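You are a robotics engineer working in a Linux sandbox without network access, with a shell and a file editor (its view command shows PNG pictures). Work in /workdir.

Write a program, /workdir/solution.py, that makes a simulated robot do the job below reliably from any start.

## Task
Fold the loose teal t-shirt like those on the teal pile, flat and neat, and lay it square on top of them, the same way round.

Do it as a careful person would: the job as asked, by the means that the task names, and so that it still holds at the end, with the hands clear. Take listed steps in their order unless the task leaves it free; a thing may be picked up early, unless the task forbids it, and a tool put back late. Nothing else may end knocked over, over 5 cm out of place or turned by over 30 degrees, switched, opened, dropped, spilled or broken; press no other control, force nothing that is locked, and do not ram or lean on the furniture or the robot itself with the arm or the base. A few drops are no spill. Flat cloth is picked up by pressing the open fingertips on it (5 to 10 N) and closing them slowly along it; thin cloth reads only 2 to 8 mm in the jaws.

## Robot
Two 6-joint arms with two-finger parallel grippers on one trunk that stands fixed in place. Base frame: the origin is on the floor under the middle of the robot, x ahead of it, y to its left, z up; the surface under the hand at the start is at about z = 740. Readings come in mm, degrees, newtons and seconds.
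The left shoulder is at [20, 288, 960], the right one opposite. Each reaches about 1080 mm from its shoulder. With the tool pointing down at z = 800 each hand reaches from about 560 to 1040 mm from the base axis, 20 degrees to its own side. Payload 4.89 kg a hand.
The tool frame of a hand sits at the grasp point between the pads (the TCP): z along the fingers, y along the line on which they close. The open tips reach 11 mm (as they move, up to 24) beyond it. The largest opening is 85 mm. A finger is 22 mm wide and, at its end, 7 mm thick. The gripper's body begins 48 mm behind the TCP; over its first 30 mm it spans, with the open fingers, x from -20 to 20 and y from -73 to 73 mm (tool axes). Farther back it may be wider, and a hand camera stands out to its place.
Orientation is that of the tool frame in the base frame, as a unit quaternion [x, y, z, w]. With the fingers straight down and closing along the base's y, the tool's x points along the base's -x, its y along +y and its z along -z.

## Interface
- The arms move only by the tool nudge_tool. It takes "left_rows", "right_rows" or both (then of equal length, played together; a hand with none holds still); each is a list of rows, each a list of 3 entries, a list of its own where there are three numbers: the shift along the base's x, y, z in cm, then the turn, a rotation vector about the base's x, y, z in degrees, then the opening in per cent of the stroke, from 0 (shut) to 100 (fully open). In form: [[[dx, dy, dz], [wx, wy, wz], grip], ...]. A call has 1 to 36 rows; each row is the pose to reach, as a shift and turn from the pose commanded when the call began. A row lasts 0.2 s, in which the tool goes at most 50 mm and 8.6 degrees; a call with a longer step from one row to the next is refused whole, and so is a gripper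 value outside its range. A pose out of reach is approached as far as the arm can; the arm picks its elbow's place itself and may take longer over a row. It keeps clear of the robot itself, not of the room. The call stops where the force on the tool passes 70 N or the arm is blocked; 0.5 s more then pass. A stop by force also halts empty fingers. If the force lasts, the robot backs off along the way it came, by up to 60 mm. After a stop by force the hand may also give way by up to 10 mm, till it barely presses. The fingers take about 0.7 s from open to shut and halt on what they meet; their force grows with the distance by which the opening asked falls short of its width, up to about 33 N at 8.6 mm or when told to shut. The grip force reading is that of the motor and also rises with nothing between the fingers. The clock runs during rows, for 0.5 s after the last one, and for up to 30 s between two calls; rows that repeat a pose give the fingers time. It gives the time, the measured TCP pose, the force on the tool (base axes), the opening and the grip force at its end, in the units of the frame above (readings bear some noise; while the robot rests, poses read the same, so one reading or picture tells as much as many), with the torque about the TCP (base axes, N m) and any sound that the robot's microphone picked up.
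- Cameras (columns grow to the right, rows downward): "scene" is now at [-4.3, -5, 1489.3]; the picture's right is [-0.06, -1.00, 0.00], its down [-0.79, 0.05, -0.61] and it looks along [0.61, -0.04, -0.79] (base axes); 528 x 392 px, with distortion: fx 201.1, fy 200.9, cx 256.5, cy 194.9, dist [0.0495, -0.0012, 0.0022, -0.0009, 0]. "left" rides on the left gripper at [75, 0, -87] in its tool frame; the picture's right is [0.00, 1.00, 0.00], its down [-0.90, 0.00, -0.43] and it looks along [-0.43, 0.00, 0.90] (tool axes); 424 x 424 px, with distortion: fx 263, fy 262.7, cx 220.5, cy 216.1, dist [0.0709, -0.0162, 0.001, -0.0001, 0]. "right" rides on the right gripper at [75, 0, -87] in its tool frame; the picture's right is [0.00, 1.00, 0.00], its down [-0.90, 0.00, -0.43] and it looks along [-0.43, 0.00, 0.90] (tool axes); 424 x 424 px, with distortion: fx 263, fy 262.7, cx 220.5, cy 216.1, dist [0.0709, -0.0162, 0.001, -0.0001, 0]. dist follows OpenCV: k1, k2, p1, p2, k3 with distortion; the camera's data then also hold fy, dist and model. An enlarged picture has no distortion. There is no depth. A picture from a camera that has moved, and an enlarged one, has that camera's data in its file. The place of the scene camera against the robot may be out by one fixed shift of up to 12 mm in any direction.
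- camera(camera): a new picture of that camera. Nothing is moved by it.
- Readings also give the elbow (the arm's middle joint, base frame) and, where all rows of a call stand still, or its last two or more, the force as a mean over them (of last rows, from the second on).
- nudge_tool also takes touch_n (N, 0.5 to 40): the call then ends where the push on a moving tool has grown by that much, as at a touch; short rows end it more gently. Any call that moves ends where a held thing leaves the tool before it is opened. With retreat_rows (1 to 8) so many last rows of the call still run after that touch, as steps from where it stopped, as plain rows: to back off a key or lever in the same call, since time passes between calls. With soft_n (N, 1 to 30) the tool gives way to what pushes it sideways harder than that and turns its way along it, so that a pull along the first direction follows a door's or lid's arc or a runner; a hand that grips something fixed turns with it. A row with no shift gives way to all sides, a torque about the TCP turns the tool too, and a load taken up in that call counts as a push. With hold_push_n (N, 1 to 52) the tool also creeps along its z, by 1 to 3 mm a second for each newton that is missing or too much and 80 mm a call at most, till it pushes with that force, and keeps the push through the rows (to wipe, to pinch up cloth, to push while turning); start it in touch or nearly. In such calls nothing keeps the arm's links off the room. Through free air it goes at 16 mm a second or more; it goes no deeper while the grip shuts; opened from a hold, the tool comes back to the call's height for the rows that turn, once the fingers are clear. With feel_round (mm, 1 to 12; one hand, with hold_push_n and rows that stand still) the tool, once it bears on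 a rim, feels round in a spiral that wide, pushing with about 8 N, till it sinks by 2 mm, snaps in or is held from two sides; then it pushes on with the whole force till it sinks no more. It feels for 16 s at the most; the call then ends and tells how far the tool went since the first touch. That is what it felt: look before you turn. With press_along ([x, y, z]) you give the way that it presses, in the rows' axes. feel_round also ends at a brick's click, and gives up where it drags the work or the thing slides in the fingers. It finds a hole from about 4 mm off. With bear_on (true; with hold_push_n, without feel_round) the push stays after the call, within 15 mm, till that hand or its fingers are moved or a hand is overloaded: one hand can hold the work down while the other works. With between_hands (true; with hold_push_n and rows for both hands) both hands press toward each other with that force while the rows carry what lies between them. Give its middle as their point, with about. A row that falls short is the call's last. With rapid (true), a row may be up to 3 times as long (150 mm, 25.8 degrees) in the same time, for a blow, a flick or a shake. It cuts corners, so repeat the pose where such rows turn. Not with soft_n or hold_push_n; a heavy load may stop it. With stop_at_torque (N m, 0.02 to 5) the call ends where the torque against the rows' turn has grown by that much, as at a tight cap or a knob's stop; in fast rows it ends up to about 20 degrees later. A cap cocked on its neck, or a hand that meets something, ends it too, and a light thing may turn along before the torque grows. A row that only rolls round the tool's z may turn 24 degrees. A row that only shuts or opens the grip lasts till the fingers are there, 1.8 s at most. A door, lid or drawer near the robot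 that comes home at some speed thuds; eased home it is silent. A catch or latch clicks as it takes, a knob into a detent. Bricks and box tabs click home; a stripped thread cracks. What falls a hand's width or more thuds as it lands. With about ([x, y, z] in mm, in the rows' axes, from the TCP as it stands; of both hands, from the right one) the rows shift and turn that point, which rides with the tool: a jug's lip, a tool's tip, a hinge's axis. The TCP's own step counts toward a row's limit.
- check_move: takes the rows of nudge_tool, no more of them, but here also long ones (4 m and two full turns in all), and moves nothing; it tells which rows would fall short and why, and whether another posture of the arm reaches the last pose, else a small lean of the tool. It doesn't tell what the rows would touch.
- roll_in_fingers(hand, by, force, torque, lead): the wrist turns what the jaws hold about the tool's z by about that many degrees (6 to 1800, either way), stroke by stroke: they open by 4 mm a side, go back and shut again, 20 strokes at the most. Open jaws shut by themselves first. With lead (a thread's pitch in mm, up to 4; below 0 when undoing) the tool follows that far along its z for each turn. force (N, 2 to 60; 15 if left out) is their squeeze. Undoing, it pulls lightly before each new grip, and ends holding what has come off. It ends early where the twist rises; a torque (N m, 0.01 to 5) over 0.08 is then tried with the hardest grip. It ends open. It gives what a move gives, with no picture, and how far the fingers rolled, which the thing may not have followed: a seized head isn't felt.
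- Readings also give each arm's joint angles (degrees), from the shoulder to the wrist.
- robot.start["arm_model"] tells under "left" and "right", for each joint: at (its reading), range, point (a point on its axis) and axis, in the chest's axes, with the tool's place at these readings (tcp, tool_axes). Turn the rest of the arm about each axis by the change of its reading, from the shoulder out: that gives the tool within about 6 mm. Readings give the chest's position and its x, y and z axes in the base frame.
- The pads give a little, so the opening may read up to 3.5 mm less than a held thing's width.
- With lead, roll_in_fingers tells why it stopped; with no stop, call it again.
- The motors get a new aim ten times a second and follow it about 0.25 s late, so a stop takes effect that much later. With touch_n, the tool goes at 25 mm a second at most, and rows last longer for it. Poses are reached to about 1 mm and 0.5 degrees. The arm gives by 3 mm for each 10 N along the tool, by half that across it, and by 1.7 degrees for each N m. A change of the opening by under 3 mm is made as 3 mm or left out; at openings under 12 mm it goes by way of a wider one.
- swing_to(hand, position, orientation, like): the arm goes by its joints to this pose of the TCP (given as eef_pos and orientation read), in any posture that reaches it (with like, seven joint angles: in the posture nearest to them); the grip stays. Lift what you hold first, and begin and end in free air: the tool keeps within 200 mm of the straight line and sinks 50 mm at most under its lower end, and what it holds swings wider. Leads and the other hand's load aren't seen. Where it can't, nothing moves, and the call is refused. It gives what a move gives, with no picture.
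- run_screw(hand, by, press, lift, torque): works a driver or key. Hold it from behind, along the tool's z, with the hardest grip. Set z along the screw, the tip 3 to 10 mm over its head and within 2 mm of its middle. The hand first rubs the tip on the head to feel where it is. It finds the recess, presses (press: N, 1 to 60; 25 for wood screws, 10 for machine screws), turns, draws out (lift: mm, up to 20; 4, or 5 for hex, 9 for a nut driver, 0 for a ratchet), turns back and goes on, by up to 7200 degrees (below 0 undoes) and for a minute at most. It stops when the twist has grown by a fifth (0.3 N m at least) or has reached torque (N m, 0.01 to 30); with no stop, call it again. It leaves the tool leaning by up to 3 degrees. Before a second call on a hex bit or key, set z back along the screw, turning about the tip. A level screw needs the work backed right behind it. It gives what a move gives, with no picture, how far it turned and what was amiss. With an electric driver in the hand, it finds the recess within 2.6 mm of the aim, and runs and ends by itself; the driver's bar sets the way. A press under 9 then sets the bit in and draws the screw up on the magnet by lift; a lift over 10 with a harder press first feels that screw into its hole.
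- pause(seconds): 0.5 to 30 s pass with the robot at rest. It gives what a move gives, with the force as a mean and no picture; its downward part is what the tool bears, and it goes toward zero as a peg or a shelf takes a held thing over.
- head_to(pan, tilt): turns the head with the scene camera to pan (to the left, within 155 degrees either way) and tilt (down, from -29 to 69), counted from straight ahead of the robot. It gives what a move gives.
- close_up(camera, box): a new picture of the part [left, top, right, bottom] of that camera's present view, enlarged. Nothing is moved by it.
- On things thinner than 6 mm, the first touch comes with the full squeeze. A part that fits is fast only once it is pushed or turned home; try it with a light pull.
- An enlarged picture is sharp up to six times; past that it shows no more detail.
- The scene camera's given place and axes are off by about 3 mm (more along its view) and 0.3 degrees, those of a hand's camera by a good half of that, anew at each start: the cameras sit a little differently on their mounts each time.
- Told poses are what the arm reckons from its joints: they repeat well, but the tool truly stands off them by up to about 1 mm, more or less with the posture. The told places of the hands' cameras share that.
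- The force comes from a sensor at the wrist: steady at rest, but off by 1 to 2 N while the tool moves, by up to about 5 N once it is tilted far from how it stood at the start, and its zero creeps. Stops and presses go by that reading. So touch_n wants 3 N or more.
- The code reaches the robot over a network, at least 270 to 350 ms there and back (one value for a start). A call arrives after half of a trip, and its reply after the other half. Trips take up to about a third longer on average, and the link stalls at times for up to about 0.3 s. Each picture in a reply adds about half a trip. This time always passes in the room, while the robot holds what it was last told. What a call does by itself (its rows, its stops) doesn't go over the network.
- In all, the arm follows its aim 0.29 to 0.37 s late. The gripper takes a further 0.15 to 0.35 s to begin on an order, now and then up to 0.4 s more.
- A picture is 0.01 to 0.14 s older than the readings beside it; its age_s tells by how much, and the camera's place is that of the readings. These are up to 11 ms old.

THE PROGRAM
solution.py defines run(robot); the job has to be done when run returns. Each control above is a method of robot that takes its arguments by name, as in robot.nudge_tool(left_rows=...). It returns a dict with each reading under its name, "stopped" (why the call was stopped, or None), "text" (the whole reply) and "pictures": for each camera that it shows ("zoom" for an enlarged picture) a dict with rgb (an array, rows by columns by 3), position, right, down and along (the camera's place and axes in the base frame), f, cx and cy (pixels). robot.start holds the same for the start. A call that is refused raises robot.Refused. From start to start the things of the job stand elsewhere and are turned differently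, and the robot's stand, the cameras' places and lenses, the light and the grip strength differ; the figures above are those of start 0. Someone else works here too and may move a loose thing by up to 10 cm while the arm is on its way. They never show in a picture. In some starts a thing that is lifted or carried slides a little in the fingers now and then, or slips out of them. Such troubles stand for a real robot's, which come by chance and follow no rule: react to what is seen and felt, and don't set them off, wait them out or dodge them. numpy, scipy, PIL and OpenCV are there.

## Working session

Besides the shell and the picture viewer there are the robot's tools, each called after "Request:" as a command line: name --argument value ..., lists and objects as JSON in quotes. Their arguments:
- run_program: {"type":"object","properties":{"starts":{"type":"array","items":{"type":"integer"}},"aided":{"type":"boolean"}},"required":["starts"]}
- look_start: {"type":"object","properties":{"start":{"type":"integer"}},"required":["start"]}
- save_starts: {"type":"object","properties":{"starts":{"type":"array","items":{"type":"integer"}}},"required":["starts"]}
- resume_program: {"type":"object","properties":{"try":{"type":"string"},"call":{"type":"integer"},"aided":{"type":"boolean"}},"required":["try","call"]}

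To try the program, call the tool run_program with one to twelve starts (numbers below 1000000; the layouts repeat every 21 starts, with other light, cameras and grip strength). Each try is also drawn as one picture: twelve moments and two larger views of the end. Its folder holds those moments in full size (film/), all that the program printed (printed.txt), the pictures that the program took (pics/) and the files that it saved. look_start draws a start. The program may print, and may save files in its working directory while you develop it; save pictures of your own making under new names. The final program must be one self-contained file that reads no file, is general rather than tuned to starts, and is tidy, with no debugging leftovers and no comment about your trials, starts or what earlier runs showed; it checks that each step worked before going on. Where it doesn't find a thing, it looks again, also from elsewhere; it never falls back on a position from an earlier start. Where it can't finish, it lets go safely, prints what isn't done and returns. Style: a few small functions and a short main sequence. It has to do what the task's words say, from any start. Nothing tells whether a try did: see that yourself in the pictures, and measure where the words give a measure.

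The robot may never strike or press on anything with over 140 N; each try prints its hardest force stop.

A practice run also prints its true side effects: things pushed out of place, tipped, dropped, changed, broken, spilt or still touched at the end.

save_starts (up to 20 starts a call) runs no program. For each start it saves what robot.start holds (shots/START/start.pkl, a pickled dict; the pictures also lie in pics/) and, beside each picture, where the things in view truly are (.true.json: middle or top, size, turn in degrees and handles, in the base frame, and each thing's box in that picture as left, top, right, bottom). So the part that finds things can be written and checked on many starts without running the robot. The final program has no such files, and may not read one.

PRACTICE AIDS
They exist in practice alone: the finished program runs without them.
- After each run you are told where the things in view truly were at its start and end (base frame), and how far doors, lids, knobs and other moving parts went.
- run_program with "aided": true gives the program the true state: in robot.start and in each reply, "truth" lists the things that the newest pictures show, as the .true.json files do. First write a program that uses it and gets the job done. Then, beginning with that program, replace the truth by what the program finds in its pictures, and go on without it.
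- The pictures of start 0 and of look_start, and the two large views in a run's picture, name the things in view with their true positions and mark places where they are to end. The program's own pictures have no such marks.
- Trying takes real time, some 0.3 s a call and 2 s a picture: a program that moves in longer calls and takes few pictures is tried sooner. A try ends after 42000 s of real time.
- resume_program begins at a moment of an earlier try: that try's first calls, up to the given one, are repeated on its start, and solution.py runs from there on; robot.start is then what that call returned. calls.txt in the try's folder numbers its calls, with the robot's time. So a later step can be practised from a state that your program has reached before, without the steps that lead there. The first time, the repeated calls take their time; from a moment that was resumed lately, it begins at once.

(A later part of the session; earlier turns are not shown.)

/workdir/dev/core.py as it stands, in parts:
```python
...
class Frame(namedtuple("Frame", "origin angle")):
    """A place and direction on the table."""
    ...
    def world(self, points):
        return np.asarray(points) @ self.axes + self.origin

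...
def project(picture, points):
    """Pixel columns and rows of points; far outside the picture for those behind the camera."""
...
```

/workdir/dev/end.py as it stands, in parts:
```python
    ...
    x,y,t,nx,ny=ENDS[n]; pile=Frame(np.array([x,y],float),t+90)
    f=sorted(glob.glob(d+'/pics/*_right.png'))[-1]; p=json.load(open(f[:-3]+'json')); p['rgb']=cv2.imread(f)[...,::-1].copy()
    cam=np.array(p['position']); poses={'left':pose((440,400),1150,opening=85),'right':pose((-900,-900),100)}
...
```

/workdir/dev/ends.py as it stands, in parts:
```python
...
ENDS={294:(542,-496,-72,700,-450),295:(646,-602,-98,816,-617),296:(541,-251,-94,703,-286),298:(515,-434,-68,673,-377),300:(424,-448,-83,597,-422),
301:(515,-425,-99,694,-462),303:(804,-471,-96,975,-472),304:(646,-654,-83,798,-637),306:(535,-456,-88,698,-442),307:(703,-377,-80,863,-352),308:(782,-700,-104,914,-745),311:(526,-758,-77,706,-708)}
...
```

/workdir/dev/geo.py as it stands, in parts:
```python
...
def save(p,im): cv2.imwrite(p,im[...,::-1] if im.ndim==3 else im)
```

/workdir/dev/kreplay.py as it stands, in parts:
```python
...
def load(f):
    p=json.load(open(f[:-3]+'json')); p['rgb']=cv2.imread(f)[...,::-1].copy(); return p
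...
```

View /tmp/p.png

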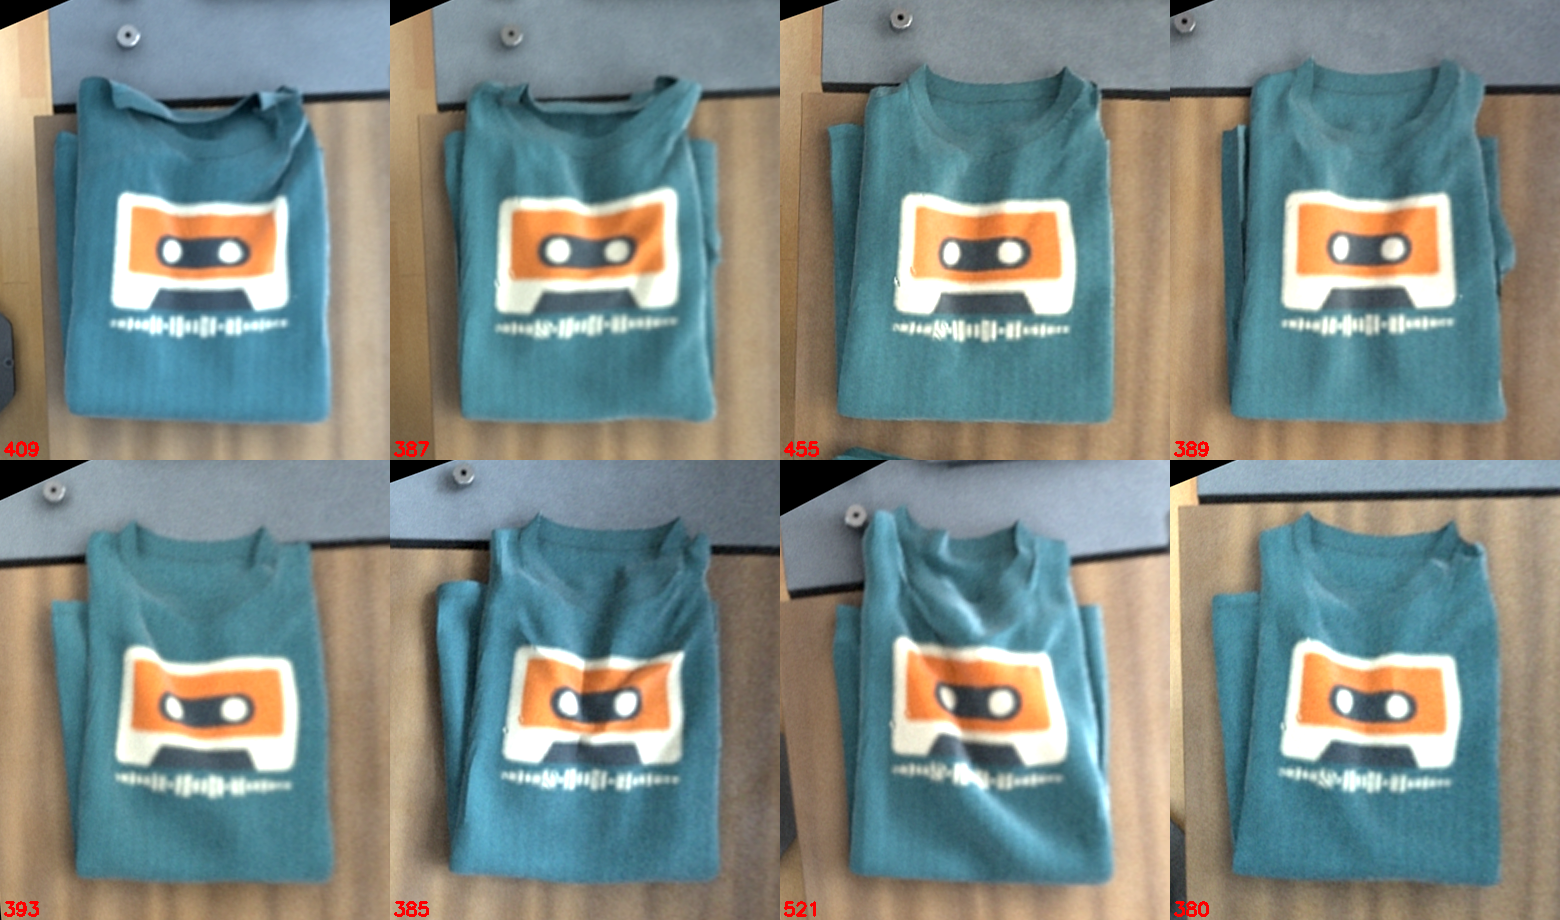

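```bash
cd /workdir/dev; grep -E "SKIPPED|OFF|EXTRA|TROUBLE" ../runs/032_start*/log.txt | cut -c1-170 | head; echo "pushes:"; grep -c "\] push" ../runs/032_start*/log.txt | sed 's/.*start//' | tr '\n' ' '; cat > t29.py <<'EOF'
import re,glob,json,numpy as np,cv2,geo
from core import *
from ends import ENDS
rows=[]
for which in (0,-1):
    ims=[]
    for n in (387,455,409,393):
        d=f'/workdir/runs/032_start{n}'; fs=[f for f in sorted(glob.glob(d+'/pics/*_right.png')) if '/000_' not in f]
        f=fs[which]; p=json.load(open(f[:-3]+'json')); p['rgb']=cv2.imread(f)[...,::-1].copy()
        x,y,t=ENDS[n][:3]; pile=Frame(np.array([x,y],float),t+90)
        A,B=np.meshgrid(np.arange(230,-230,-1.),np.arange(195,-195,-1.),indexing='ij'); P=np.dstack([pile.world(np.dstack([A,B])),0*A+(787 if which else 777)])
        g=np.float32(cv2.remap(p['rgb'],*project(p,P),cv2.INTER_CUBIC)); im=np.uint8(np.clip((g/np.median(g[100:400,80:300,1]))**.9*135,0,255))
        cv2.putText(im,f"{n} {'end' if which else 'pile before'}",(3,455),0,.6,(255,0,0),2); ims.append(im)
    rows.append(np.hstack(ims))
geo.save('/tmp/q.png',np.vstack(rows))
EOF
python t29.py; echo; cmp ../solution.py final_v20.py && echo "solution.py is the tested build"; grep -nE "^(import|from) " ../solution.py
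```

```text
../runs/032_start382/log.txt:[21 47s 1]     pic 028_right.png call 22 OFF 16
../runs/032_start385/log.txt:[21 48s 1]     pic 028_right.png call 22 OFF 15
../runs/032_start387/log.txt:[21 50s 1]     pic 028_right.png call 22 OFF 15
../runs/032_start393/log.txt:[21 49s 1]     pic 028_right.png call 22 OFF 14
../runs/032_start396/log.txt:[21 48s 1]     pic 028_right.png call 22 OFF 15
../runs/032_start398/log.txt:[21 50s 1]     pic 029_right.png call 22 OFF 15
../runs/032_start400/log.txt:[21 50s 1]     pic 029_right.png call 22 OFF 19
../runs/032_start409/log.txt:[21 49s 1]     pic 028_right.png call 22 OFF 21
../runs/032_start455/log.txt:[21 49s 1]     pic 029_right.png call 22 OFF 18
../runs/032_start455/log.txt:[74 235s 6]     pic 103_right.png call 76 SKIPPED 1
pushes:
378/log.txt:0 380/log.txt:0 382/log.txt:0 385/log.txt:0 387/log.txt:4 393/log.txt:2 396/log.txt:0 398/log.txt:0 400/log.txt:4 409/log.txt:2 455/log.txt:4 521/log.txt:2 
solution.py is the tested build
6:from collections import namedtuple
7:from contextlib import suppress
8:from functools import partial
9:from itertools import product
11:import cv2
12:import numpy as np
13:from scipy import ndimage
14:from scipy.spatial import cKDTree
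15:from scipy.spatial.transform import Rotation
```

View /tmp/q.png

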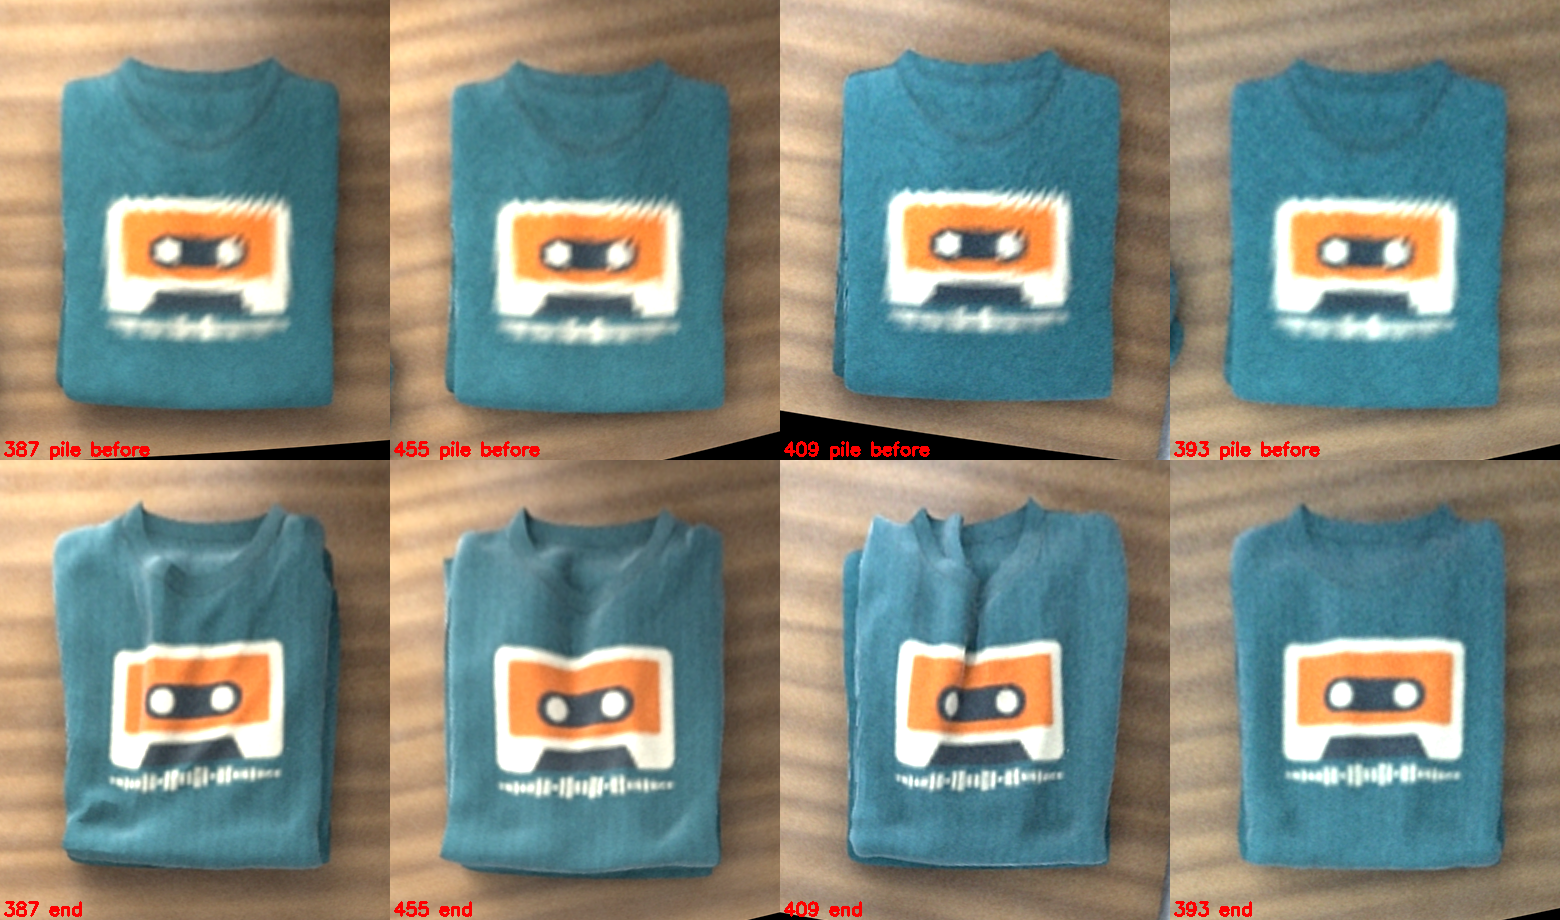

